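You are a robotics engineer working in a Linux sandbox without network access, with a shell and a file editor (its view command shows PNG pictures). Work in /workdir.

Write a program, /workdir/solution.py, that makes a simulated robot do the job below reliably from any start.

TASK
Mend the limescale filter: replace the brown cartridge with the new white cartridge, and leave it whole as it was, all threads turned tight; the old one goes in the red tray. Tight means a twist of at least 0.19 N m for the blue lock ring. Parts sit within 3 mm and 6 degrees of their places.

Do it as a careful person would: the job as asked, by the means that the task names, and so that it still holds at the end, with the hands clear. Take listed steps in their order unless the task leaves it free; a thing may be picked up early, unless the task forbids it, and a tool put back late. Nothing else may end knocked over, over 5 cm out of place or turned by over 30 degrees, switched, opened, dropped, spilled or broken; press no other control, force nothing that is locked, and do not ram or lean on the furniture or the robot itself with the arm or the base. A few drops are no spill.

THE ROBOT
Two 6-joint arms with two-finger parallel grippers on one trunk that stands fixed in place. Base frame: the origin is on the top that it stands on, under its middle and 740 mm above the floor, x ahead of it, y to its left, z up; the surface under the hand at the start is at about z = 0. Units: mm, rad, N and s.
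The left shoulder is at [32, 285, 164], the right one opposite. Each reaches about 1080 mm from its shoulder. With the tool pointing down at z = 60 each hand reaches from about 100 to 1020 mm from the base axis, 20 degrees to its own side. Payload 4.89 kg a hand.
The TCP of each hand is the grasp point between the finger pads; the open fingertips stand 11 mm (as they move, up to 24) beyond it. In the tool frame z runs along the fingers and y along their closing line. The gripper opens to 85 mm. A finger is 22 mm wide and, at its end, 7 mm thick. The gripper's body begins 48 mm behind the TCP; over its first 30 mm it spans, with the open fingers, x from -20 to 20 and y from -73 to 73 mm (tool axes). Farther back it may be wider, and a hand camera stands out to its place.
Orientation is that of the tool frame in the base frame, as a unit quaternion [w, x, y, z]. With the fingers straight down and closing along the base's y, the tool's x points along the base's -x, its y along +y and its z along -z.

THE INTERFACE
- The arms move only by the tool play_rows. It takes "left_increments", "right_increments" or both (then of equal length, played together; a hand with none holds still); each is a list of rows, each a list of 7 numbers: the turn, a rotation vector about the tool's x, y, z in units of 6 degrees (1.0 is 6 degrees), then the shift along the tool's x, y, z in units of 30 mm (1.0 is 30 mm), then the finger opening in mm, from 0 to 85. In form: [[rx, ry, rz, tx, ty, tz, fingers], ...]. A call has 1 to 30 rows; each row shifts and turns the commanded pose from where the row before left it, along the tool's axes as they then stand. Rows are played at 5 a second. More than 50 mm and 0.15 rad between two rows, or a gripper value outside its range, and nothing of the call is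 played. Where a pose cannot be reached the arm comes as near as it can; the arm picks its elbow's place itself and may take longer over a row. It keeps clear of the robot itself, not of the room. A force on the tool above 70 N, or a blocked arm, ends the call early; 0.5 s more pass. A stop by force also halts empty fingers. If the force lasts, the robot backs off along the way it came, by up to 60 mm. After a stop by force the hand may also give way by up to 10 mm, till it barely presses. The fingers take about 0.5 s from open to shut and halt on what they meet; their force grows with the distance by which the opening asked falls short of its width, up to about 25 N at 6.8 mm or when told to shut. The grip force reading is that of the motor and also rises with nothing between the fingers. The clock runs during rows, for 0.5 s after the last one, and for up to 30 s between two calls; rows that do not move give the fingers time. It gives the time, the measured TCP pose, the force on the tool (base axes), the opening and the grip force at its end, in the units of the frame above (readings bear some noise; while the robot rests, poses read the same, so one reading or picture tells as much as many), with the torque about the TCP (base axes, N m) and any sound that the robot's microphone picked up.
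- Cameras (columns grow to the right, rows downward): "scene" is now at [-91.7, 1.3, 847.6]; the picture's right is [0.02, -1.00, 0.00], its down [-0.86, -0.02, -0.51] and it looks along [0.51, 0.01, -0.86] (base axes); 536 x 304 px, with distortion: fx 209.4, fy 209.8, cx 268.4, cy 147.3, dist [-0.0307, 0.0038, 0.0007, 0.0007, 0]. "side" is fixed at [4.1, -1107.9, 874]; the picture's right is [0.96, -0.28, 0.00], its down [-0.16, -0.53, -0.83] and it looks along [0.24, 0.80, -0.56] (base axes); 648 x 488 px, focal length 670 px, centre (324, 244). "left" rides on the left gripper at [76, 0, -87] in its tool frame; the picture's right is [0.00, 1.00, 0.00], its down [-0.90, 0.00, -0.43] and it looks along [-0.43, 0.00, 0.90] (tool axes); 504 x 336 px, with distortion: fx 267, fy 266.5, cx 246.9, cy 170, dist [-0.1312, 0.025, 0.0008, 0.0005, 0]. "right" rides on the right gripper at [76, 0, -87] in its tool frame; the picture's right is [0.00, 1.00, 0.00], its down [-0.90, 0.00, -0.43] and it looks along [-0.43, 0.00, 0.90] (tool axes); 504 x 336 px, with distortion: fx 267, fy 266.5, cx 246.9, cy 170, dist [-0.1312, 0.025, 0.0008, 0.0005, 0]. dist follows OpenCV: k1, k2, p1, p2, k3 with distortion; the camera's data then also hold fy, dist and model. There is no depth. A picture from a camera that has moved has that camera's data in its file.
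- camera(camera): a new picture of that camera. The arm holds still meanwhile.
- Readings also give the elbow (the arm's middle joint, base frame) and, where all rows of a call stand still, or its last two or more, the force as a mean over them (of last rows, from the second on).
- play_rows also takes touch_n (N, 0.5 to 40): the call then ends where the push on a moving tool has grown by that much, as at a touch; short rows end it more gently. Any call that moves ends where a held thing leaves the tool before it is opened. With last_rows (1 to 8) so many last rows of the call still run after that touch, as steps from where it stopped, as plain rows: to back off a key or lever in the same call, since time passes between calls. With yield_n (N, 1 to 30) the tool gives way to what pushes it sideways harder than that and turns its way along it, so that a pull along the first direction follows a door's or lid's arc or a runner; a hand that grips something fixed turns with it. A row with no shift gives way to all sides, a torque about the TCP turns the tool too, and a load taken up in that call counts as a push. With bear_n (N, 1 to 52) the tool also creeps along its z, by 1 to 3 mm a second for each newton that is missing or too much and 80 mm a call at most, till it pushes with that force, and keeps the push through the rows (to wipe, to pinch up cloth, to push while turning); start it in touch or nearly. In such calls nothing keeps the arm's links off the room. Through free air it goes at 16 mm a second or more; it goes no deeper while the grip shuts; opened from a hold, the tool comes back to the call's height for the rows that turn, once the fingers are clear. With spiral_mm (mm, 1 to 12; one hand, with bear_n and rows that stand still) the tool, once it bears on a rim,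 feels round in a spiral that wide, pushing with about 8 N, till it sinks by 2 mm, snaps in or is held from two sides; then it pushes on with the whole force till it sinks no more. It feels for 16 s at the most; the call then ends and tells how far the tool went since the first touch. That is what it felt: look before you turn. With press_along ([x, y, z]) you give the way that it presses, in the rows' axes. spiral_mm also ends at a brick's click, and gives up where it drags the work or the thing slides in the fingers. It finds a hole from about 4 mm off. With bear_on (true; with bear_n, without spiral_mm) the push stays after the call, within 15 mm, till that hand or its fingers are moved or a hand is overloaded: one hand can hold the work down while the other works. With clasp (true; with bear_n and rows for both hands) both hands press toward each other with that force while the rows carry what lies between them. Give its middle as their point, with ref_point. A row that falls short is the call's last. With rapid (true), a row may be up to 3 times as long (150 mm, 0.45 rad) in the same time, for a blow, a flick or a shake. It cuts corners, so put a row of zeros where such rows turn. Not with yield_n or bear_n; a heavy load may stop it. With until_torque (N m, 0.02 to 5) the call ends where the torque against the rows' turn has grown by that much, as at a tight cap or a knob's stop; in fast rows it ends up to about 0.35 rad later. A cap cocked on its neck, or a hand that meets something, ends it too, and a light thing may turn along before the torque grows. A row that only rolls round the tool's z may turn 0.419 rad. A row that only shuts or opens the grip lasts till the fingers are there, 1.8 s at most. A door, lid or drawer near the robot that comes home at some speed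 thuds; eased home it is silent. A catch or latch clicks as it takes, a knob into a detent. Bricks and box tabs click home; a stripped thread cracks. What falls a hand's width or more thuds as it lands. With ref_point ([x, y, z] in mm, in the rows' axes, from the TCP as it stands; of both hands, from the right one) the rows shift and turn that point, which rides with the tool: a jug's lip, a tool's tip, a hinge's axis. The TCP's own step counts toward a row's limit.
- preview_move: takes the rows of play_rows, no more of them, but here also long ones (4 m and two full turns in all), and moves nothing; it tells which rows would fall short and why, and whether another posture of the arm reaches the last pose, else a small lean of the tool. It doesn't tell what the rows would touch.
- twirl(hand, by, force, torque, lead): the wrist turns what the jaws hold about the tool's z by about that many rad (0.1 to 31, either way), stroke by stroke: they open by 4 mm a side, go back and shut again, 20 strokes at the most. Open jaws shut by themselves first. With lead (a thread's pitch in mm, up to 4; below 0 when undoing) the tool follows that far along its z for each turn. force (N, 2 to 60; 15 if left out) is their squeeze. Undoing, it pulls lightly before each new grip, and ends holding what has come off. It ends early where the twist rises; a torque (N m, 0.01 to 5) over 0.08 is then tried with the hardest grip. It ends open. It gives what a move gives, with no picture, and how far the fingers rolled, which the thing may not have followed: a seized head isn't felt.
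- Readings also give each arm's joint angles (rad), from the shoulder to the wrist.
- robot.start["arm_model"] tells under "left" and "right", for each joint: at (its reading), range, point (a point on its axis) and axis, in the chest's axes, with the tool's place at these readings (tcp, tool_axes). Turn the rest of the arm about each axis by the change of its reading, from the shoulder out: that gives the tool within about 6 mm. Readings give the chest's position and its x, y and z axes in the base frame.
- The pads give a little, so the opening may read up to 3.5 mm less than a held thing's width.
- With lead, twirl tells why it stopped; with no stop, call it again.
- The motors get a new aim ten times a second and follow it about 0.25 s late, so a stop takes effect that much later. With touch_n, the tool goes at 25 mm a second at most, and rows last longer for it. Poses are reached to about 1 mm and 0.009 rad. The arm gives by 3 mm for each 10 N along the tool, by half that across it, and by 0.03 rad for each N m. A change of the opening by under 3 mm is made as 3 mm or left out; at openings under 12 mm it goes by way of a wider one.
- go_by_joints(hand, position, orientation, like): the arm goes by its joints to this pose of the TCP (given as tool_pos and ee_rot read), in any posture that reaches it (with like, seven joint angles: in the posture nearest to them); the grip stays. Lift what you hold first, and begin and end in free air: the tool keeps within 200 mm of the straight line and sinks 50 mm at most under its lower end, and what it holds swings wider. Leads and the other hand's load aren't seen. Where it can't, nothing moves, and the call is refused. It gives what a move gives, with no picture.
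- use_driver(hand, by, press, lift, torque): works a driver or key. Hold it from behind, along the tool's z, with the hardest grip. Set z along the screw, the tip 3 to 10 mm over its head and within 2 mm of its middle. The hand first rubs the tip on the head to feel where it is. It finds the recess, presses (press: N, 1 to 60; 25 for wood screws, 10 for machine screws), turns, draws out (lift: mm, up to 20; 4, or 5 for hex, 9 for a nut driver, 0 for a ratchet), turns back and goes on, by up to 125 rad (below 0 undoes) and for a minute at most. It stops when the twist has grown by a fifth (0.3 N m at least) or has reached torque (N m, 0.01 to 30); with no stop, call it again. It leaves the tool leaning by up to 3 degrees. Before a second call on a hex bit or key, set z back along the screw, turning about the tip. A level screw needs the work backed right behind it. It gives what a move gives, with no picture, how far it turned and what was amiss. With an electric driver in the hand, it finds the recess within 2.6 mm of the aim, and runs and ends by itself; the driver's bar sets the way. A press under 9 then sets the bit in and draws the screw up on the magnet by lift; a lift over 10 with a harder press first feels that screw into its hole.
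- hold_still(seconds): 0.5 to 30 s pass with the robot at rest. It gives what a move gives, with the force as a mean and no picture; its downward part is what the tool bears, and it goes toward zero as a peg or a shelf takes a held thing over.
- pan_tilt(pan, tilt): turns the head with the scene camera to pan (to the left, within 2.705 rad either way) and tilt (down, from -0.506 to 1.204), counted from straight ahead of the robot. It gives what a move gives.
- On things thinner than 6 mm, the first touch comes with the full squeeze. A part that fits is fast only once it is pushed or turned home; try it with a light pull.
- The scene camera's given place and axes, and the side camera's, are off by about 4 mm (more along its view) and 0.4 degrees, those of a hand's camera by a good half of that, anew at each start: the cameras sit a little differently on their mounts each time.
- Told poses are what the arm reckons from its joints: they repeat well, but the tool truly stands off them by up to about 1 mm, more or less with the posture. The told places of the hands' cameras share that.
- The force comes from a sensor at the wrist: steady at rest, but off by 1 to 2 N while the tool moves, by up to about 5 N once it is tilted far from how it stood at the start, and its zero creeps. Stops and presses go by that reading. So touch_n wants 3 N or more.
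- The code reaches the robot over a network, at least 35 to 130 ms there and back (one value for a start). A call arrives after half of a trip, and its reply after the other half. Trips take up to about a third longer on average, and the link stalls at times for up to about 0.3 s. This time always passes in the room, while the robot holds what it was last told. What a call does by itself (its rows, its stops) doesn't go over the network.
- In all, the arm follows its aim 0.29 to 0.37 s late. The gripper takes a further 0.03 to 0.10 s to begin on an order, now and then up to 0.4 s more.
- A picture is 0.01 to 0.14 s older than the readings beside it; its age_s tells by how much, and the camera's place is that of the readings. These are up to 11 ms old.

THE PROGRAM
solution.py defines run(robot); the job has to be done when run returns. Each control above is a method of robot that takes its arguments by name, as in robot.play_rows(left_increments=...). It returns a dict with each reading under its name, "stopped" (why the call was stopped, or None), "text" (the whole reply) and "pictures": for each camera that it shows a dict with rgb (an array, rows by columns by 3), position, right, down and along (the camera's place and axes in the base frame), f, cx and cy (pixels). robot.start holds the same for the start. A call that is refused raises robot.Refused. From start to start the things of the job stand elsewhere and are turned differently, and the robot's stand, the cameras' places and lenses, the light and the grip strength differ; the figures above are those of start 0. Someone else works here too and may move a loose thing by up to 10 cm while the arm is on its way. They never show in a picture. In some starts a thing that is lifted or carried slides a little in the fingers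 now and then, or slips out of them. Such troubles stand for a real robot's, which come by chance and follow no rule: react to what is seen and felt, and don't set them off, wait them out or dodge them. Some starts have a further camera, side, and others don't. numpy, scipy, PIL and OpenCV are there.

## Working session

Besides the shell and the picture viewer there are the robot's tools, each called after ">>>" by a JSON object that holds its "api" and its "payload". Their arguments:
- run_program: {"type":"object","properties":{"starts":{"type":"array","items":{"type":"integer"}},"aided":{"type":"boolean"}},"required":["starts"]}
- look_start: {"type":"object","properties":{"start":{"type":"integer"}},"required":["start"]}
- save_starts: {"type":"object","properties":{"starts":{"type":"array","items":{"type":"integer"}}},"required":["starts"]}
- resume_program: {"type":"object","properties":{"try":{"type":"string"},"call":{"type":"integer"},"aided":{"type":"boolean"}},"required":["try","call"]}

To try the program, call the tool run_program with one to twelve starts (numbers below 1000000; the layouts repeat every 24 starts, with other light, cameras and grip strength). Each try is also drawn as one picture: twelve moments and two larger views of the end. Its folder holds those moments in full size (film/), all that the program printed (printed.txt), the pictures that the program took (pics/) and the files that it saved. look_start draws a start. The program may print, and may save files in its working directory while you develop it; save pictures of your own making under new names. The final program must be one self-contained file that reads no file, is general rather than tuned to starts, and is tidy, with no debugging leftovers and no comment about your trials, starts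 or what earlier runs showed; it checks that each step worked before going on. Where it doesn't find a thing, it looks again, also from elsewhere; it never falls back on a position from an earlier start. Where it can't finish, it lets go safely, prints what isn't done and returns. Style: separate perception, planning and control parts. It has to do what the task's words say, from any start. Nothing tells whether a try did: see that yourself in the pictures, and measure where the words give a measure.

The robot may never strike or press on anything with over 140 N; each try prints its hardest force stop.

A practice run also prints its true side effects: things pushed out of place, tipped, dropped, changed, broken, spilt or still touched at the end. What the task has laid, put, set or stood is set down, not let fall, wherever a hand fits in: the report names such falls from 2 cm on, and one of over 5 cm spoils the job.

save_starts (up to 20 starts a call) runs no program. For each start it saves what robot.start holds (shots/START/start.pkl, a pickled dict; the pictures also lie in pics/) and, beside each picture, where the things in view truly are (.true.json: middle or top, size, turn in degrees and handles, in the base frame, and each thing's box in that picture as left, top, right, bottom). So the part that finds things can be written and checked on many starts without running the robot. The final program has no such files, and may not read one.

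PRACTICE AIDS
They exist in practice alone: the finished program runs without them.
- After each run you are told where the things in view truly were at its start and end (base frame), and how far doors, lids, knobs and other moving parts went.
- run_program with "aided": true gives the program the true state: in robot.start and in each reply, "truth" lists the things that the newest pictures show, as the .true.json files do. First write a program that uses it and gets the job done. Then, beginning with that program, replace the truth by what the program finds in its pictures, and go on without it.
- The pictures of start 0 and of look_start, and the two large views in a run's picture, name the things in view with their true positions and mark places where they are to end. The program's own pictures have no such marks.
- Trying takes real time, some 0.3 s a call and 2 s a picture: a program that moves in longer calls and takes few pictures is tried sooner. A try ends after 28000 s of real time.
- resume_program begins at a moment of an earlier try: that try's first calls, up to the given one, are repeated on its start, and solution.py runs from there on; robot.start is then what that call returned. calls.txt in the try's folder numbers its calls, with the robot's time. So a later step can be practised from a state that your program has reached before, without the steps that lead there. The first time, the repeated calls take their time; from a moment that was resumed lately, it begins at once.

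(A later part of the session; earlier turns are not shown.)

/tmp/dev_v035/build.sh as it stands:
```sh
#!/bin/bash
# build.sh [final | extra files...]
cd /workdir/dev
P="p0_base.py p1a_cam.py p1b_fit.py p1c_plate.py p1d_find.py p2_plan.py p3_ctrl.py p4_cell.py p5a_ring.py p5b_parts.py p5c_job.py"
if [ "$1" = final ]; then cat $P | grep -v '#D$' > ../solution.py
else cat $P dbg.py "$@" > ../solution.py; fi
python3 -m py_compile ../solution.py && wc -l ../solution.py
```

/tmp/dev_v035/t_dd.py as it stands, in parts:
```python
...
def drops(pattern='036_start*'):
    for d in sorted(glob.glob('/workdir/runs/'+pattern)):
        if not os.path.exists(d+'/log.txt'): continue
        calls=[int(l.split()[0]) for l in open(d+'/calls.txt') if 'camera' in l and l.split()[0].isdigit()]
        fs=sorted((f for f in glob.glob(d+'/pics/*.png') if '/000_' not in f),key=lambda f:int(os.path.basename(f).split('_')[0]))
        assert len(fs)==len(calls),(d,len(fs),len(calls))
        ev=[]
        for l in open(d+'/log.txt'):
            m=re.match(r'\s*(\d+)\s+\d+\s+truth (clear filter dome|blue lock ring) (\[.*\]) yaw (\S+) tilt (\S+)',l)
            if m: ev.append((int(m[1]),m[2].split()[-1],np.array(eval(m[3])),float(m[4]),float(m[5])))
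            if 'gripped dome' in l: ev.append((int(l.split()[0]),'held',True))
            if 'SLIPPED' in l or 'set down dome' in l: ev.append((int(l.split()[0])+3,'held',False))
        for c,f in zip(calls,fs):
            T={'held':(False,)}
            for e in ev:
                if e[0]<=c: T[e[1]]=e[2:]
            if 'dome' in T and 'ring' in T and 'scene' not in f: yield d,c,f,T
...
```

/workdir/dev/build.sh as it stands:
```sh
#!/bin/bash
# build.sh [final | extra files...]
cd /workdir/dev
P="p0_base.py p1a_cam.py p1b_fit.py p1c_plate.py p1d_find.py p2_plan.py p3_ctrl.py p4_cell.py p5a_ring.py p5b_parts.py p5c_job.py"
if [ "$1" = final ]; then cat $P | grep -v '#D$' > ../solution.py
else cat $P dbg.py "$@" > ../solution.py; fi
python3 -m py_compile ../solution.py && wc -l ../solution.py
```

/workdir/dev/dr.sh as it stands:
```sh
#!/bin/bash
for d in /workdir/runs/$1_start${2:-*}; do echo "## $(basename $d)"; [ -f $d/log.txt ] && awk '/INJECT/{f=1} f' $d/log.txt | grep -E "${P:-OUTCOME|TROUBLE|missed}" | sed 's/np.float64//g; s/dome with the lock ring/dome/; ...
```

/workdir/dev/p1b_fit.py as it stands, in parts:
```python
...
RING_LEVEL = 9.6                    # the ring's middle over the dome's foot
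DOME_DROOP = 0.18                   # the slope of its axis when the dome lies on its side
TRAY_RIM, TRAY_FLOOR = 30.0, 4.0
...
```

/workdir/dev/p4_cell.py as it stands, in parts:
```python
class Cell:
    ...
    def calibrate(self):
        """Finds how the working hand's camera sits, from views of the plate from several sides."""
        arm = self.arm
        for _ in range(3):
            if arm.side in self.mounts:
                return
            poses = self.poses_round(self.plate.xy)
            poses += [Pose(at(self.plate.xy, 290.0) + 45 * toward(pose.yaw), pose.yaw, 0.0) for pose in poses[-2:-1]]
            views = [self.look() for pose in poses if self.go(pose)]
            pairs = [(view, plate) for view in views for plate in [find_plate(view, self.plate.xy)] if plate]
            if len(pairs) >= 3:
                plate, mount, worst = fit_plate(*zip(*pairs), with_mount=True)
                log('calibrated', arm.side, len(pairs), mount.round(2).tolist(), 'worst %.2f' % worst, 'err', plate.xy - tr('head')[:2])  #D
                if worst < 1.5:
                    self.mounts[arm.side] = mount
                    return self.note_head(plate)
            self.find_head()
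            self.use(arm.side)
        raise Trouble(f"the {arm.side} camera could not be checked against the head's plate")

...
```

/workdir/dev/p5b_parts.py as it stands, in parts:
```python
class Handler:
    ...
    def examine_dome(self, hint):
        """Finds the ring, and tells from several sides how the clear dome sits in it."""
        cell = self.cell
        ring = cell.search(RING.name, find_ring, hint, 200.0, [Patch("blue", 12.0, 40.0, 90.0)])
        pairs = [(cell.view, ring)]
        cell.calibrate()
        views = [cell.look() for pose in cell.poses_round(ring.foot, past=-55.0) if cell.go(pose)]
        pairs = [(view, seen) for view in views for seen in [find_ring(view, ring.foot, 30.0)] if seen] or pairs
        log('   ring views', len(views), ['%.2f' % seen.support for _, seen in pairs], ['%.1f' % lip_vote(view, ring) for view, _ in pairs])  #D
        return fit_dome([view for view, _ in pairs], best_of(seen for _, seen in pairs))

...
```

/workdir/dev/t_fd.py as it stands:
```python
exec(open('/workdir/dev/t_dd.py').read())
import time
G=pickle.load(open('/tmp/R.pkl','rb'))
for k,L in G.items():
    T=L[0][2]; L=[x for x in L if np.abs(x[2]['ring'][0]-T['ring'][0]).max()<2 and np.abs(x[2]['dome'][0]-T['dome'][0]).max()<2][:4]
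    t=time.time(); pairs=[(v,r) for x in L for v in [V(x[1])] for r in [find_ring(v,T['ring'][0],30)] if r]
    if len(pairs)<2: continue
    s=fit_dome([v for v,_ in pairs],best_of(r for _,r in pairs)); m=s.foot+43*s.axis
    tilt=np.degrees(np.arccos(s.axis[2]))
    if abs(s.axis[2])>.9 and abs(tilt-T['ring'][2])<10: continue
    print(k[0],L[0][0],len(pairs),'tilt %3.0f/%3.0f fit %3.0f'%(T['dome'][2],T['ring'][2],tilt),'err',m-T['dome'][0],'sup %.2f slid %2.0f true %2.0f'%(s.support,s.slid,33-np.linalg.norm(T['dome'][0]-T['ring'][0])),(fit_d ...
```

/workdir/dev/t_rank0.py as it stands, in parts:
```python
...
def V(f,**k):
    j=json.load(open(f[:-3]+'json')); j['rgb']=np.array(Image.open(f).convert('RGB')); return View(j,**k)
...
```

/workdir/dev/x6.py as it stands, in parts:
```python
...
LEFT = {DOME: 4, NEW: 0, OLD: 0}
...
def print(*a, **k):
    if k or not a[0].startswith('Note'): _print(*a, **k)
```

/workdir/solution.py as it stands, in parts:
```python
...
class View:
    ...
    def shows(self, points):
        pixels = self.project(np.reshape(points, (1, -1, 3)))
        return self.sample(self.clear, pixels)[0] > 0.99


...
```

```bash
cd /workdir/dev; export OMP_NUM_THREADS=1; sed -i 's/DOME_DROOP = 0.18 /DOME_DROOP = 0.15 /' p1b_fit.py; cat > sm.sh <<'E'
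#!/bin/bash
# sm.sh lo hi p_slip : two halves in parallel, short report
export OMP_NUM_THREADS=1; cd /workdir/dev; m=$(( ($1+$2)/2 ))
f() { timeout 560 python3 sim.py $1 $2 $3 0.002 | grep -v " ok " | sed -E "s/'Note: [^']*', //g; s/ [0-9]+ calls.* L([0-9]+) head/ L\1 head/; s/Not done.*//; s/dome with the lock ring/dome/g; s/ new \[[^]]*\] [a-z0-9 -]*//; s/  */ /g" | cut -c1-260; }
f $1 $m $3 > /tmp/s1 & f $m $2 $3 > /tmp/s2; wait; cat /tmp/s1 /tmp/s2
E
chmod +x sm.sh; ./sm.sh 0 100 0.25; python3 t_fd.py | cut -c1-90
```

```text
15 BAD L23 head [405. 3.] 159 tray [ 204. -151.]['slip dome [387. -96.] lying -74'] ['Stopped: no hand gets at the lying dome. 
39 BAD L9 head [299. -97.] -70 tray [ 320. -263.]['slip dome [228. -25.] lying 134', 'slip brown [ 375. -164.] lying -153'] ['Stopped: no hand gets at the lying brown cartridge. 
40 BAD L10 head [ 366. -103.] -141 tray [ 327. -312.]['slip dome [ 358. -205.] lying -180', 'slip white [132. 140.] lying 12'] ['Stopped: no hand gets at the upturned dome. 
43 BAD L7 head [ 125. -125.] 122 tray [ 317. -277.]['slip dome [ 123. -226.] lying -180'] ['Stopped: no hand gets at the upturned dome. 
45 BAD L23 head [394. -8.] 101 tray [ 282. -192.]['slip dome [ 397. -110.] lying 13', 'slip white [305. 280.] up'] ['Stopped: no hand gets at the lying dome. 
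bad 5
bad 0
120 377 3 tilt 104/114 fit  99 err [-3.  4.  0.] sup 0.20 slid 28 true 26 [25 31 36 17  4 
121 368 3 tilt 101/ 90 fit  99 err [-1. -1.  3.] sup 0.43 slid 14 true 15 [20 19 19 22 24 
122 410 3 tilt 100/ 90 fit  99 err [ 0.  0. -1.] sup 0.73 slid 12 true 12 [18 19 23 26 22 
122 749 3 tilt  99/ 90 fit  99 err [-1.  0.  1.] sup 0.67 slid  4 true  3 [12 11  9 11 11 
123 411 3 tilt 102/ 92 fit  99 err [-1. -1.  2.] sup 0.53 slid 20 true 18 [17 22 21 22 21 
123 686 2 tilt  90/ 90 fit  99 err [ 4. -2.  2.] sup 0.79 slid 23 true 21 [13 13 15 17 14 
124 382 4 tilt  98/ 92 fit  99 err [2. 3. 3.] sup 0.37 slid  0 true  3 [13 16 17 16 16 16 
124 626 3 tilt  99/ 90 fit  99 err [-10. -30.   6.] sup 0.56 slid 38 true  4 [17 15  0  0 
125 411 3 tilt  99/ 90 fit  99 err [ 11. -17.   6.] sup 0.84 slid 26 true  6 [23 25 25 25 
126 384 4 tilt 101/ 94 fit  99 err [-4. -1.  3.] sup 0.53 slid 17 true 15 [13 13 13 13 16 
127 403 4 tilt 100/ 90 fit  99 err [-3. -3.  1.] sup 0.11 slid 13 true 11 [20 21 23 26 30 
128 368 3 tilt 108/119 fit  99 err [-4. -2. -3.] sup 0.07 slid 38 true 30 [6 9 4 3 2 2 1 1
128 414 2 tilt  99/ 90 fit  99 err [2. 2. 3.] sup 0.11 slid 11 true  7 [ 9 15 17 20 22 22 
130 437 3 tilt 102/ 91 fit  99 err [1. 0. 4.] sup 0.57 slid 20 true 19 [11 12 12 10 10  4 
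```

```bash
cd /workdir
dev/build.sh x6.py
```

```text
2192 ../solution.py
```

>>> {"api": "run_program", "payload": {"starts": [120,121,122,123,124,125,127,128,130,131,132,143], "aided": true}}

```text
start 120: the program ran to its end; ended at 2103 s after 1521 calls; force stops 0; side effects: none; picture: runs/037_start120/film.png
truly, at the start (base frame, mm): limescale filter head middle [227.0, -33.0, 29.0], turned -127.0 degrees; white cartridge middle [229.0, 181.0, 46.0], turned -122.0 degrees; clear filter dome middle [227.0, -33.0, 85.0], turned -127.0 degrees; blue lock ring middle [227.0, -33.0, 52.0], turned -127.0 degrees; brown cartridge middle [227.0, -33.0, 80.0], turned -127.0 degrees; scale scrap top [277.0, -233.0, 4.0], turned -75.0 degrees; limescale filter leaflet middle [550.0, -278.0, 133.0], turned -75.0 degrees; blue pyjama top middle [549.0, 418.0, 23.0], its own corners (two of the hem, then the upper outer ends) [[460.0, 398.0, 2.0], [530.0, 339.0, 15.0], [604.0, 330.0, 11.0], [514.0, 519.0, 1.0]], the middle of its top edge [656.0, 384.0, 14.0], 24% lying open; red tray middle [277.0, -233.0, 15.0], turned -75.0 degrees; cartridge stand middle [276.0, 214.0, 10.0], turned -93.0 degrees
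truly, at the end (base frame, mm): limescale filter head middle [226.0, -34.0, 29.0], turned -127.0 degrees; white cartridge middle [226.0, -34.0, 80.0], turned -123.0 degrees; clear filter dome middle [651.0, 39.0, 21.0], turned -174.0 degrees; blue lock ring middle [374.0, 39.0, 29.0], turned 150.0 degrees; brown cartridge middle [277.0, -232.0, 42.0], turned -127.0 degrees; scale scrap top [277.0, -233.0, 4.0], turned -75.0 degrees; muddy handkerchief middle [-253.0, -782.0, 21.0], its own corners [[-133.0, -702.0, 21.0], [-326.0, -662.0, 21.0], [-367.0, -857.0, 21.0], [-174.0, -897.0, 21.0]], 100% lying open
Stopped: the dome with the lock ring could not be picked up. Not done: put the dome back, tighten the lock ring, clear the hands.

start 121: the program ran to its end; ended at 2498 s after 1866 calls; force stops 0; side effects: none; picture: runs/037_start121/film.png
truly, at the start (base frame, mm): limescale filter head middle [277.0, 5.0, 29.0], turned -86.0 degrees; white cartridge middle [248.0, 211.0, 46.0], turned -2.0 degrees; clear filter dome middle [277.0, 5.0, 85.0], turned -86.0 degrees; blue lock ring middle [277.0, 5.0, 52.0], turned -86.0 degrees; brown cartridge middle [277.0, 5.0, 80.0], turned -86.0 degrees; scale scrap top [237.0, -218.0, 4.0], turned -75.0 degrees; limescale filter leaflet middle [495.0, -370.0, 133.0], turned -81.0 degrees; blue pyjama top middle [499.0, 418.0, 23.0], its own corners (two of the hem, then the upper outer ends) [[410.0, 398.0, 2.0], [480.0, 339.0, 15.0], [554.0, 330.0, 11.0], [464.0, 519.0, 1.0]], the middle of its top edge [606.0, 384.0, 14.0], 24% lying open; red tray middle [237.0, -218.0, 15.0], turned -75.0 degrees
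truly, at the end (base frame, mm): limescale filter head middle [278.0, 5.0, 29.0], turned -86.0 degrees; white cartridge middle [278.0, 5.0, 80.0], turned -2.0 degrees; clear filter dome middle [307.0, 58.0, 41.0], turned -19.0 degrees; blue lock ring middle [391.0, 188.0, 29.0], turned 120.0 degrees; brown cartridge middle [237.0, -218.0, 42.0], turned -86.0 degrees; scale scrap top [237.0, -218.0, 4.0], turned -75.0 degrees; muddy handkerchief middle [-303.0, -782.0, 21.0], its own corners [[-183.0, -702.0, 21.0], [-376.0, -662.0, 21.0], [-417.0, -857.0, 21.0], [-224.0, -897.0, 21.0]], 100% lying open
Stopped: the dome with the lock ring could not be picked up. Not done: put the dome back, tighten the lock ring, clear the hands.

start 122: the program ran to its end; ended at 2178 s after 1650 calls; force stops 1, the hardest at 82 N; side effects: none; picture: runs/037_start122/film.png
truly, at the start (base frame, mm): limescale filter head middle [244.0, 21.0, 29.0], turned -117.0 degrees; white cartridge middle [185.0, 265.0, 14.0], turned 147.0 degrees; clear filter dome middle [244.0, 21.0, 85.0], turned -117.0 degrees; blue lock ring middle [244.0, 21.0, 52.0], turned -117.0 degrees; brown cartridge middle [244.0, 21.0, 80.0], turned -117.0 degrees; scale scrap top [92.0, -193.0, 4.0], turned -121.0 degrees; limescale filter leaflet middle [416.0, -358.0, 133.0], turned -90.0 degrees; blue pyjama top middle [399.0, 418.0, 23.0], its own corners (two of the hem, then the upper outer ends) [[310.0, 398.0, 2.0], [380.0, 339.0, 15.0], [454.0, 330.0, 11.0], [364.0, 519.0, 1.0]], the middle of its top edge [506.0, 384.0, 14.0], 24% lying open
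truly, at the end (base frame, mm): limescale filter head middle [245.0, 22.0, 29.0], turned -116.0 degrees; white cartridge middle [246.0, 22.0, 80.0], turned -82.0 degrees; clear filter dome middle [362.0, 137.0, 20.0], turned 77.0 degrees; blue lock ring middle [425.0, 116.0, 28.0], turned -77.0 degrees; brown cartridge middle [92.0, -194.0, 42.0], turned -117.0 degrees; scale scrap top [92.0, -193.0, 4.0], turned -121.0 degrees; muddy handkerchief middle [-403.0, -782.0, 21.0], its own corners [[-283.0, -702.0, 21.0], [-476.0, -662.0, 21.0], [-517.0, -857.0, 21.0], [-324.0, -897.0, 21.0]], 100% lying open; damp guest towel middle [-48.0, -822.0, 35.0], its own corners [[43.0, -791.0, 23.0], [-56.0, -736.0, 23.0], [-206.0, -914.0, 23.0], [49.0, -928.0, 24.0]], 49% lying open
Stopped: the dome with the lock ring could not be picked up. Not done: put the dome back, tighten the lock ring, clear the hands.

start 123: the program ran to its end; ended at 1878 s after 1412 calls; force stops 0; side effects: none; picture: runs/037_start123/film.png
truly, at the start (base frame, mm): limescale filter head middle [174.0, 39.0, 29.0], turned -67.0 degrees; white cartridge middle [220.0, 312.0, 14.0], turned 27.0 degrees; clear filter dome middle [174.0, 39.0, 85.0], turned -67.0 degrees; blue lock ring middle [174.0, 39.0, 52.0], turned -67.0 degrees; brown cartridge middle [174.0, 39.0, 80.0], turned -67.0 degrees; scale scrap top [275.0, -156.0, 4.0], turned -60.0 degrees; blue pyjama top middle [499.0, 468.0, 23.0], its own corners (two of the hem, then the upper outer ends) [[410.0, 448.0, 2.0], [480.0, 389.0, 15.0], [554.0, 380.0, 11.0], [464.0, 569.0, 1.0]], the middle of its top edge [606.0, 434.0, 14.0], 24% lying open; limescale filter leaflet middle [542.0, -322.0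, 133.0], turned -96.0 degrees
truly, at the end (base frame, mm): limescale filter head middle [175.0, 39.0, 29.0], turned -67.0 degrees; white cartridge middle [174.0, 38.0, 80.0], turned 108.0 degrees; clear filter dome middle [20.0, 144.0, 20.0], turned -169.0 degrees; blue lock ring middle [336.0, 53.0, 29.0], turned -30.0 degrees; brown cartridge middle [274.0, -158.0, 42.0], turned -67.0 degrees; scale scrap top [275.0, -156.0, 4.0], turned -60.0 degrees; muddy handkerchief middle [-303.0, -732.0, 21.0], its own corners [[-183.0, -652.0, 21.0], [-376.0, -612.0, 21.0], [-417.0, -807.0, 21.0], [-224.0, -847.0, 21.0]], 100% lying open
Stopped: the dome with the lock ring could not be picked up. Not done: put the dome back, tighten the lock ring, clear the hands.

start 124: the program ran to its end; ended at 973 s after 711 calls; force stops 0; side effects: none; picture: runs/037_start124/film.png
truly, at the start (base frame, mm): limescale filter head middle [396.0, -114.0, 29.0], turned -14.0 degrees; white cartridge middle [262.0, 186.0, 46.0], turned 66.0 degrees; clear filter dome middle [396.0, -114.0, 85.0], turned -14.0 degrees; blue lock ring middle [396.0, -114.0, 52.0], turned -14.0 degrees; brown cartridge middle [396.0, -114.0, 80.0], turned -14.0 degrees; scale scrap top [287.0, -302.0, 4.0], turned -93.0 degrees; limescale filter leaflet middle [612.0, -382.0, 133.0], turned -90.0 degrees; blue pyjama top middle [549.0, 368.0, 23.0], its own corners (two of the hem, then the upper outer ends) [[460.0, 348.0, 2.0], [530.0, 289.0, 15.0], [604.0, 280.0, 11.0], [513.0, 469.0, 1.0]], the middle of its top edge [656.0, 335.0, 14.0], 24% lying open
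truly, at the end (base frame, mm): limescale filter head middle [395.0, -113.0, 29.0], turned -13.0 degrees; white cartridge middle [396.0, -112.0, 80.0], turned 67.0 degrees; clear filter dome middle [395.0, -112.0, 85.0], turned -56.0 degrees; blue lock ring middle [395.0, -113.0, 57.0], turned 38.0 degrees; brown cartridge middle [286.0, -302.0, 42.0], turned -13.0 degrees; scale scrap top [287.0, -302.0, 4.0], turned -93.0 degrees; muddy handkerchief middle [-252.0, -832.0, 21.0], its own corners [[-133.0, -752.0, 21.0], [-326.0, -712.0, 21.0], [-367.0, -907.0, 21.0], [-174.0, -947.0, 21.0]], 100% lying open
Done.

start 125: the program ran to its end; ended at 970 s after 729 calls; force stops 0; side effects: none; picture: runs/037_start125/film.png
truly, at the start (base frame, mm): limescale filter head middle [291.0, -64.0, 29.0], turned -177.0 degrees; white cartridge middle [214.0, 171.0, 46.0], turned 166.0 degrees; clear filter dome middle [291.0, -64.0, 85.0], turned -177.0 degrees; blue lock ring middle [291.0, -64.0, 52.0], turned -177.0 degrees; brown cartridge middle [291.0, -64.0, 80.0], turned -177.0 degrees; scale scrap top [201.0, -274.0, 4.0], turned -56.0 degrees; limescale filter leaflet middle [509.0, -349.0, 133.0], turned -91.0 degrees; red tray middle [201.0, -274.0, 15.0], turned -56.0 degrees; blue pyjama top middle [449.0, 368.0, 23.0], its own corners (two of the hem, then the upper outer ends) [[360.0, 348.0, 2.0], [430.0, 289.0, 15.0], [504.0, 280.0, 11.0], [413.0, 469.0, 1.0]], the middle of its top edge [556.0, 335.0, 14.0], 24% lying open
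truly, at the end (base frame, mm): limescale filter head middle [292.0, -64.0, 29.0], turned -176.0 degrees; white cartridge middle [292.0, -64.0, 80.0], turned 167.0 degrees; clear filter dome middle [491.0, -94.0, 25.0], turned -128.0 degrees; blue lock ring middle [470.0, -80.0, 28.0], turned -124.0 degrees; brown cartridge middle [200.0, -275.0, 42.0], turned -175.0 degrees; scale scrap top [201.0, -274.0, 4.0], turned -56.0 degrees; muddy handkerchief middle [-352.0, -832.0, 21.0], its own corners [[-233.0, -752.0, 21.0], [-426.0, -712.0, 21.0], [-467.0, -907.0, 21.0], [-274.0, -947.0, 21.0]], 100% lying open
Stopped: no hand gets at the lying dome with the lock ring. Not done: put the dome back, tighten the lock ring, clear the hands.

start 127: the program ran to its end; ended at 1745 s after 1351 calls; force stops 0; side effects: none; picture: runs/037_start127/film.png
truly, at the start (base frame, mm): limescale filter head middle [226.0, 48.0, 29.0], turned -141.0 degrees; white cartridge middle [263.0, 204.0, 46.0], turned -146.0 degrees; clear filter dome middle [226.0, 48.0, 85.0], turned -141.0 degrees; blue lock ring middle [226.0, 48.0, 52.0], turned -141.0 degrees; brown cartridge middle [226.0, 48.0, 80.0], turned -141.0 degrees; scale scrap top [354.0, -249.0, 4.0], turned -116.0 degrees; limescale filter leaflet middle [631.0, -352.0, 133.0], turned -86.0 degrees; blue pyjama top middle [599.0, 418.0, 23.0], its own corners (two of the hem, then the upper outer ends) [[510.0, 398.0, 2.0], [580.0, 339.0, 15.0], [654.0, 330.0, 11.0], [564.0, 519.0, 1.0]], the middle of its top edge [706.0, 384.0, 14.0], 24% lying open; red tray middle [354.0, -249.0, 15.0], turned -116.0 degrees; cartridge stand middle [294.0, 212.0, 10.0], turned -68.0 degrees
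truly, at the end (base frame, mm): limescale filter head middle [226.0, 48.0, 29.0], turned -143.0 degrees; white cartridge middle [227.0, 48.0, 80.0], turned -146.0 degrees; clear filter dome middle [219.0, -92.0, 21.0], turned -37.0 degrees; blue lock ring middle [329.0, -36.0, 29.0], turned -45.0 degrees; brown cartridge middle [355.0, -249.0, 42.0], turned -147.0 degrees; scale scrap top [354.0, -249.0, 4.0], turned -116.0 degrees; muddy handkerchief middle [-203.0, -782.0, 21.0], its own corners [[-83.0, -702.0, 21.0], [-276.0, -662.0, 21.0], [-317.0, -857.0, 21.0], [-124.0, -897.0, 21.0]], 100% lying open
Stopped: the dome with the lock ring could not be picked up. Not done: put the dome back, tighten the lock ring, clear the hands.

start 128: the program ran to its end; ended at 2008 s after 1475 calls; force stops 0; side effects: none; picture: runs/037_start128/film.png
truly, at the start (base frame, mm): limescale filter head middle [263.0, 20.0, 29.0], turned -96.0 degrees; white cartridge middle [350.0, 274.0, 14.0], turned -15.0 degrees; clear filter dome middle [263.0, 20.0, 85.0], turned -96.0 degrees; blue lock ring middle [263.0, 20.0, 52.0], turned -96.0 degrees; brown cartridge middle [263.0, 20.0, 80.0], turned -96.0 degrees; scale scrap top [375.0, -283.0, 4.0], turned -62.0 degrees; limescale filter leaflet middle [632.0, -311.0, 133.0], turned -97.0 degrees; blue pyjama top middle [599.0, 418.0, 23.0], its own corners (two of the hem, then the upper outer ends) [[510.0, 398.0, 2.0], [580.0, 339.0, 15.0], [654.0, 330.0, 11.0], [564.0, 519.0, 1.0]], the middle of its top edge [706.0, 384.0, 14.0], 24% lying open; red tray middle [375.0, -283.0, 15.0], turned -62.0 degrees; cartridge stand middle [303.0, 168.0, 10.0], turned -76.0 degrees
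truly, at the end (base frame, mm): limescale filter head middle [264.0, 19.0, 29.0], turned -96.0 degrees; white cartridge middle [264.0, 18.0, 80.0], turned -58.0 degrees; clear filter dome middle [149.0, 147.0, 21.0], turned -176.0 degrees; blue lock ring middle [424.0, -14.0, 29.0], turned -15.0 degrees; brown cartridge middle [376.0, -284.0, 42.0], turned -65.0 degrees; scale scrap top [375.0, -283.0, 4.0], turned -62.0 degrees; muddy handkerchief middle [-203.0, -782.0, 21.0], its own corners [[-83.0, -702.0, 21.0], [-276.0, -662.0, 21.0], [-317.0, -857.0, 21.0], [-124.0, -897.0, 21.0]], 100% lying open
Stopped: the dome with the lock ring could not be picked up. Not done: put the dome back, tighten the lock ring, clear the hands.

start 130: the program ran to its end; ended at 1621 s after 1226 calls; force stops 0; side effects: none; picture: runs/037_start130/film.png
truly, at the start (base frame, mm): limescale filter head middle [270.0, 8.0, 29.0], turned -36.0 degrees; white cartridge middle [294.0, 229.0, 46.0], turned -50.0 degrees; clear filter dome middle [270.0, 8.0, 85.0], turned -36.0 degrees; blue lock ring middle [270.0, 8.0, 52.0], turned -36.0 degrees; brown cartridge middle [270.0, 8.0, 80.0], turned -36.0 degrees; scale scrap top [317.0, -269.0, 4.0], turned -107.0 degrees; limescale filter leaflet middle [564.0, -365.0, 133.0], turned -78.0 degrees; blue pyjama top middle [549.0, 368.0, 23.0], its own corners (two of the hem, then the upper outer ends) [[460.0, 348.0, 2.0], [530.0, 289.0, 15.0], [604.0, 280.0, 11.0], [514.0, 469.0, 1.0]], the middle of its top edge [656.0, 334.0, 14.0], 24% lying open; red tray middle [317.0, -269.0, 15.0], turned -107.0 degrees
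truly, at the end (base frame, mm): limescale filter head middle [269.0, 6.0, 29.0], turned -35.0 degrees; white cartridge middle [269.0, 6.0, 80.0], turned -50.0 degrees; clear filter dome middle [300.0, 86.0, 36.0], turned -8.0 degrees; blue lock ring middle [297.0, 71.0, 9.0], turned -34.0 degrees; brown cartridge middle [316.0, -271.0, 42.0], turned -35.0 degrees; scale scrap top [317.0, -269.0, 4.0], turned -107.0 degrees; muddy handkerchief middle [-253.0, -832.0, 21.0], its own corners [[-133.0, -752.0, 21.0], [-326.0, -712.0, 21.0], [-367.0, -907.0, 21.0], [-174.0, -947.0, 21.0]], 100% lying open
Stopped: no hand gets at the upturned dome with the lock ring. Not done: put the dome back, tighten the lock ring, clear the hands.

start 131: the program ran to its end; ended at 2214 s after 1637 calls; force stops 0; side effects: none; picture: runs/037_start131/film.png
truly, at the start (base frame, mm): limescale filter head middle [452.0, -92.0, 29.0], turned -123.0 degrees; white cartridge middle [369.0, 252.0, 38.0], turned -57.0 degrees; clear filter dome middle [452.0, -92.0, 85.0], turned -123.0 degrees; blue lock ring middle [452.0, -92.0, 52.0], turned -123.0 degrees; brown cartridge middle [452.0, -92.0, 80.0], turned -123.0 degrees; scale scrap top [281.0, -264.0, 4.0], turned -98.0 degrees; limescale filter leaflet middle [644.0, -373.0, 133.0], turned -89.0 degrees; red tray middle [281.0, -264.0, 15.0], turned -98.0 degrees; cartridge stand middle [281.0, 204.0, 10.0], turned -122.0 degrees; blue pyjama top middle [599.0, 418.0, 23.0], its own corners (two of the hem, then the upper outer ends) [[510.0, 398.0, 2.0], [580.0, 339.0, 15.0], [654.0, 330.0, 11.0], [564.0, 519.0, 1.0]], the middle of its top edge [706.0, 384.0, 14.0], 24% lying open
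truly, at the end (base frame, mm): limescale filter head middle [453.0, -90.0, 29.0], turned -122.0 degrees; white cartridge middle [453.0, -90.0, 80.0], turned -58.0 degrees; clear filter dome middle [656.0, 102.0, 43.0], turned 102.0 degrees; blue lock ring middle [362.0, 13.0, 29.0], turned -1.0 degrees; brown cartridge middle [281.0, -263.0, 42.0], turned -122.0 degrees; scale scrap top [281.0, -264.0, 4.0], turned -98.0 degrees; muddy handkerchief middle [-203.0, -782.0, 21.0], its own corners [[-83.0, -702.0, 21.0], [-276.0, -662.0, 21.0], [-317.0, -857.0, 21.0], [-124.0, -897.0, 21.0]], 100% lying open
Stopped: the dome with the lock ring could not be picked up. Not done: put the dome back, tighten the lock ring, clear the hands.

start 132: the program ran to its end; ended at 2206 s after 1578 calls; force stops 0; side effects: none; picture: runs/037_start132/film.png
truly, at the start (base frame, mm): limescale filter head middle [235.0, 96.0, 29.0], turned -152.0 degrees; white cartridge middle [309.0, 263.0, 46.0], turned -70.0 degrees; clear filter dome middle [235.0, 96.0, 85.0], turned -152.0 degrees; blue lock ring middle [235.0, 96.0, 52.0], turned -152.0 degrees; brown cartridge middle [235.0, 96.0, 80.0], turned -152.0 degrees; scale scrap top [278.0, -247.0, 4.0], turned -66.0 degrees; blue pyjama top middle [549.0, 468.0, 23.0], its own corners (two of the hem, then the upper outer ends) [[460.0, 448.0, 2.0], [530.0, 389.0, 15.0], [604.0, 380.0, 11.0], [514.0, 569.0, 1.0]], the middle of its top edge [656.0, 434.0, 14.0], 24% lying open; limescale filter leaflet middle [589.0, -259.0, 133.0], turned -85.0 degrees; cartridge stand middle [262.0, 268.0, 10.0], turned -84.0 degrees
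truly, at the end (base frame, mm): limescale filter head middle [235.0, 94.0, 29.0], turned -152.0 degrees; white cartridge middle [235.0, 94.0, 80.0], turned -70.0 degrees; clear filter dome middle [345.0, -51.0, 20.0], turned 37.0 degrees; blue lock ring middle [342.0, 7.0, 29.0], turned 135.0 degrees; brown cartridge middle [277.0, -248.0, 42.0], turned -152.0 degrees; scale scrap top [278.0, -247.0, 4.0], turned -66.0 degrees; muddy handkerchief middle [-253.0, -732.0, 21.0], its own corners [[-133.0, -652.0, 21.0], [-326.0, -612.0, 21.0], [-367.0, -807.0, 21.0], [-174.0, -847.0, 21.0]], 100% lying open
Stopped: the dome with the lock ring could not be picked up. Not done: put the dome back, tighten the lock ring, clear the hands.

start 143: the program ran to its end; ended at 2350 s after 1728 calls; force stops 0; side effects: none; picture: runs/037_start143/film.png
truly, at the start (base frame, mm): limescale filter head middle [238.0, 82.0, 29.0], turned -135.0 degrees; white cartridge middle [225.0, 283.0, 46.0], turned 33.0 degrees; clear filter dome middle [238.0, 82.0, 85.0], turned -135.0 degrees; blue lock ring middle [238.0, 82.0, 52.0], turned -135.0 degrees; brown cartridge middle [238.0, 82.0, 80.0], turned -135.0 degrees; scale scrap top [234.0, -244.0, 4.0], turned -108.0 degrees; blue pyjama top middle [499.0, 418.0, 23.0], its own corners (two of the hem, then the upper outer ends) [[410.0, 398.0, 2.0], [480.0, 339.0, 15.0], [554.0, 330.0, 11.0], [464.0, 519.0, 1.0]], the middle of its top edge [606.0, 384.0, 14.0], 24% lying open; limescale filter leaflet middle [494.0, -339.0, 133.0], turned -96.0 degrees
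truly, at the end (base frame, mm): limescale filter head middle [241.0, 83.0, 29.0], turned -135.0 degrees; white cartridge middle [241.0, 83.0, 80.0], turned 30.0 degrees; clear filter dome middle [406.0, 125.0, 21.0], turned -26.0 degrees; blue lock ring middle [331.0, -24.0, 29.0], turned 165.0 degrees; brown cartridge middle [233.0, -244.0, 42.0], turned -140.0 degrees; scale scrap top [234.0, -244.0, 4.0], turned -108.0 degrees; muddy handkerchief middle [-303.0, -782.0, 21.0], its own corners [[-183.0, -702.0, 21.0], [-376.0, -662.0, 21.0], [-417.0, -857.0, 21.0], [-224.0, -897.0, 21.0]], 100% lying open
Stopped: the dome with the lock ring could not be picked up. Not done: put the dome back, tighten the lock ring, clear the hands.
```

```bash
cd /workdir; cp dev/solution_v035.py solution.py; dev/dr.sh 037
```

```text
## 037_start120
423 593 OUTCOME dome [265, -100, 25] tilt 100 ring [260, -82, 30] tilt 100 sep 19.3
512 729 OUTCOME dome [368, 55, 43] tilt 0 ring [368, 53, 10] tilt 0 sep 33.1
571 802 OUTCOME dome [651, 39, 21] tilt 93 ring [256, 79, 9] tilt 180 sep 397.2
622 882 missed dome True 29.3 [398.4 90.6 31.6] [398.3 90.2 32. ]
656 929 missed dome True 29.3 [391.2 66.7 32.2] [391.8 66.6 32.6]
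1515 2082 TROUBLE the dome could not be picked up
## 037_start121
393 549 OUTCOME dome [461, -45, 24] tilt 99 ring [437, -28, 28] tilt 90 sep 29.7
527 732 OUTCOME dome [409, 72, 25] tilt 100 ring [409, 50, 28] tilt 90 sep 22.2
626 861 OUTCOME dome [341, 140, 45] tilt 153 ring [335, 125, 9] tilt 180 sep 39.5
861 1180 OUTCOME dome [475, 45, 36] tilt 106 ring [495, 43, 9] tilt 180 sep 33.7
916 1264 missed dome True 29.2 [444.3 209.3 31.9] [444. 209.1 31.8]
949 1309 missed dome True 29.2 [417.7 208. 32.3] [417.7 208.2 32.4]
1861 2480 TROUBLE the dome could not be picked up
## 037_start122
465 653 OUTCOME dome [356, -26, 25] tilt 101 ring [341, -14, 28] tilt 90 sep 19.4
603 835 OUTCOME dome [327, 203, 24] tilt 86 ring [312, 169, 28] tilt 90 sep 37.4
671 968 missed dome False 76.4 [254.2 136.6 33.6] [249.7 118. 22. ]
754 1080 missed dome True 28.9 [477.1 127.8 33.5] [478. 127.6 32.1]
1644 2158 TROUBLE the dome could not be picked up
## 037_start123
438 624 OUTCOME dome [157, 187, 34] tilt 71 ring [165, 150, 9] tilt 180 sep 45.4
444 634 missed dome False 76.0 [196.3 204. 53.9] [170. 158.4 22. ]
526 752 missed dome True 29.2 [370.7 98.2 31.8] [371.1 98.4 31.9]
1406 1858 TROUBLE the dome could not be picked up
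## 037_start124
447 597 OUTCOME dome [385, 40, 24] tilt 99 ring [412, 30, 28] tilt 90 sep 29.1
538 722 OUTCOME dome [427, -13, 25] tilt 101 ring [421, -32, 28] tilt 90 sep 20.1
631 849 OUTCOME dome [432, 12, 43] tilt 0 ring [433, 13, 10] tilt 0 sep 33.0
678 908 OUTCOME dome [432, 12, 43] tilt 0 ring [432, 13, 10] tilt 0 sep 33.0
## 037_start125
619 820 OUTCOME dome [491, -94, 25] tilt 85 ring [470, -80, 28] tilt 90 sep 25.4
724 954 TROUBLE no hand gets at the lying dome
## 037_start127
383 514 OUTCOME dome [318, 70, 45] tilt 153 ring [327, 82, 9] tilt 180 sep 39.0
436 592 missed dome True 29.2 [352.3 -7.2 34.2] [352.5 -7.3 34.7]
476 642 missed dome True 29.2 [349.3 -10.4 32.5] [349.1 -10.7 32.5]
1345 1724 TROUBLE the dome could not be picked up
## 037_start128
413 581 OUTCOME dome [373, 86, 24] tilt 98 ring [346, 73, 28] tilt 91 sep 30.2
516 718 OUTCOME dome [149, 147, 21] tilt 93 ring [264, 133, 17] tilt 180 sep 115.9
567 798 missed dome True 28.8 [442.4 39.3 32.4] [442.2 40.1 32. ]
606 849 missed dome True 28.8 [416. -45.4 32.4] [416.4 -45.8 32.5]
1469 1985 TROUBLE the dome could not be picked up
## 037_start130
402 543 OUTCOME dome [365, 24, 43] tilt 0 ring [365, 24, 10] tilt 0 sep 33.0
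455 603 OUTCOME dome [328, 103, 43] tilt 180 ring [328, 103, 9] tilt 180 sep 34.0
552 732 OUTCOME dome [433, 6, 24] tilt 99 ring [426, -20, 28] tilt 90 sep 27.2
649 859 OUTCOME dome [422, -37, 43] tilt 0 ring [422, -38, 10] tilt 0 sep 33.0
708 927 OUTCOME dome [300, 125, 36] tilt 114 ring [300, 104, 9] tilt 180 sep 34.2
718 942 missed dome True 48.8 [302. 111.2 21.7] [301.5 112.3 22. ]
754 989 missed dome False 76.0 [302.5 94.1 28.1] [296.8 83.4 22. ]
1220 1601 TROUBLE no hand gets at the upturned dome
## 037_start131
541 746 OUTCOME dome [639, 20, 25] tilt 86 ring [618, 40, 28] tilt 90 sep 29.2
658 929 missed dome True 29.2 [365.2 50.1 34.1] [365.5 49.8 34.3]
697 980 missed dome True 29.2 [363.8 42.6 31.6] [364.1 42.2 32.6]
1631 2192 TROUBLE the dome could not be picked up
## 037_start132
360 532 OUTCOME dome [278, 35, 43] tilt 0 ring [279, 34, 10] tilt 0 sep 33.0
408 597 OUTCOME dome [271, 1, 26] tilt 103 ring [265, 5, 29] tilt 103 sep 7.8
491 723 OUTCOME dome [272, 29, 43] tilt 0 ring [273, 27, 10] tilt 0 sep 33.1
546 792 OUTCOME dome [299, 161, 37] tilt 119 ring [291, 182, 9] tilt 180 sep 35.9
602 879 missed dome True 28.8 [382.7 46.6 31.4] [382.6 46. 31.6]
640 931 missed dome True 29.3 [367.2 28.1 31.8] [366.8 28.2 32.3]
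1572 2184 TROUBLE the dome could not be picked up
## 037_start143
376 534 OUTCOME dome [338, -80, 25] tilt 101 ring [330, -65, 28] tilt 91 sep 17.3
505 737 OUTCOME dome [317, -42, 43] tilt 0 ring [318, -41, 10] tilt 0 sep 33.0
558 806 OUTCOME dome [122, 128, 35] tilt 105 ring [122, 148, 9] tilt 180 sep 32.8
573 848 missed dome True 50.8 [125.2 139.6 22.4] [124.6 139.4 22. ]
658 965 OUTCOME dome [117, 171, 37] tilt 90 ring [116, 180, 9] tilt 180 sep 29.4
716 1052 missed dome True 29.2 [320. -77.7 33.1] [320.3 -78. 33.1]
751 1097 missed dome True 29.2 [323.8 -56.7 32.6] [324. -56.8 32.9]
1722 2327 TROUBLE the dome could not be picked up
```

```bash
cd /workdir; cmp solution.py dev/solution_v035.py && echo "v035 in place"
grep -n -B6 -A4 " stop " runs/037_start122/log.txt | sed 's/np.float64//g; s/dome with the lock ring/dome/' | cut -c1-190 | head -30
cat > dev/t_b0.py <<'E'
# groups of calibrated examine views with truth -> /tmp/B.pkl
exec(open('/workdir/dev/t_dd.py').read())
out=[]
for d in sorted(glob.glob('/workdir/runs/%s_start*'%sys.argv[1])):
    if not os.path.exists(d+'/log.txt'): continue
    L=open(d+'/log.txt').read().split('\n')
    mounts={l.split()[3]:np.array(eval(l[l.index('['):l.index(']')+1])) for l in L if 'calibrated' in l}
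    pics=list(drops(os.path.basename(d))); last=None
    for l in L:
        if 'ring views' in l:
            c=int(l.split()[0]); n=int(l.split()[4]); g=[p for p in pics if p[1]<=c][-n:]
            if n<2: continue
            T=g[-1][3]
            if last is not None and np.abs(last-T['dome'][0]).max()<4: continue
            vs=[(p[2],mounts['left' if 'left' in p[2] else 'right']) for p in g]
            k=sum(V(f,mount=m).shows(T['dome'][0]+np.array([[25,25,0],[-25,25,0],[25,-25,0],[-25,-25,0]])).all() for f,m in vs)
            if k<2: continue
            last=T['dome'][0]; out.append((d.split('/')[-1].replace('_start',''),c,vs,T,k))
pickle.dump(out,open('/tmp/B%s.pkl'%sys.argv[1],'wb'))
free=[o for o in out if o[3]['ring'][2]>150 or np.linalg.norm(o[3]['ring'][0]-o[3]['dome'][0])>45]
print(len(out),len(free)); print([(o[0][3:],o[1],o[4],int(o[3]['dome'][2])) for o in free])
E
python3 dev/t_b0.py 037
```

```text
v035 in place
175-628  894       truth clear filter dome [308.0, 161.0, 43.0] yaw 60.0 tilt 180
176-638  905    confirm lock ring [247.2 110.    9. ] [249.4 108.6   9.2]
177-652  919    ring views 4 ['1.00', '0.79', '0.73', '0.76'] ['-1.0', '-1.0', '-1.0', '-1.0']
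178-652  919 found dome [247.3 109.3  20.5] [ -0.  -0. -10.] sup 0.66 slid 0 err [-60.7 -51.7 -65.5]
179-657  939       settle [2.2 0.9 2.5]
180-662  957       truth clear filter dome [318.0, 174.0, 44.0] yaw 52.0 tilt 177
181:662  957    stop right stopped in row 11 (right hand): the force on the tool passed its limit at 82 N (the readings are from after the stop); the commanded pose is now the measured one [
182-663  957       truth clear filter dome [317.0, 169.0, 44.0] yaw 52.0 tilt 172
183-664  958       truth clear filter dome [336.0, 180.0, 44.0] yaw 54.0 tilt 154
184-665  960       settle [ 2.6  5.4 13.3]
185-666  960       truth clear filter dome [370.0, 151.0, 23.0] yaw 75.0 tilt 96
49 19
[('121', 623, np.int64(4), 153), ('121', 856, np.int64(4), 106), ('121', 906, np.int64(3), 58), ('122', 652, np.int64(2), 180), ('122', 697, np.int64(2), 92), ('123', 433, np.int64(4), 71), ('123', 473, np.int64(3), 73), ('127', 380, np.int64(4), 153), ('127', 428, np.int64(3), 93), ('128', 511, np.int64(3), 93), ('130', 452, np.int64(4), 180), ('130', 705, np.int64(4), 114), ('130', 747, np.int64(4), 99), ('132', 541, np.int64(4), 119), ('132', 592, np.int64(2), 93), ('143', 555, np.int64(4), 105), ('143', 600, np.int64(4), 95), ('143', 653, np.int64(4), 90), ('143', 706, np.int64(2), 93)]
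```

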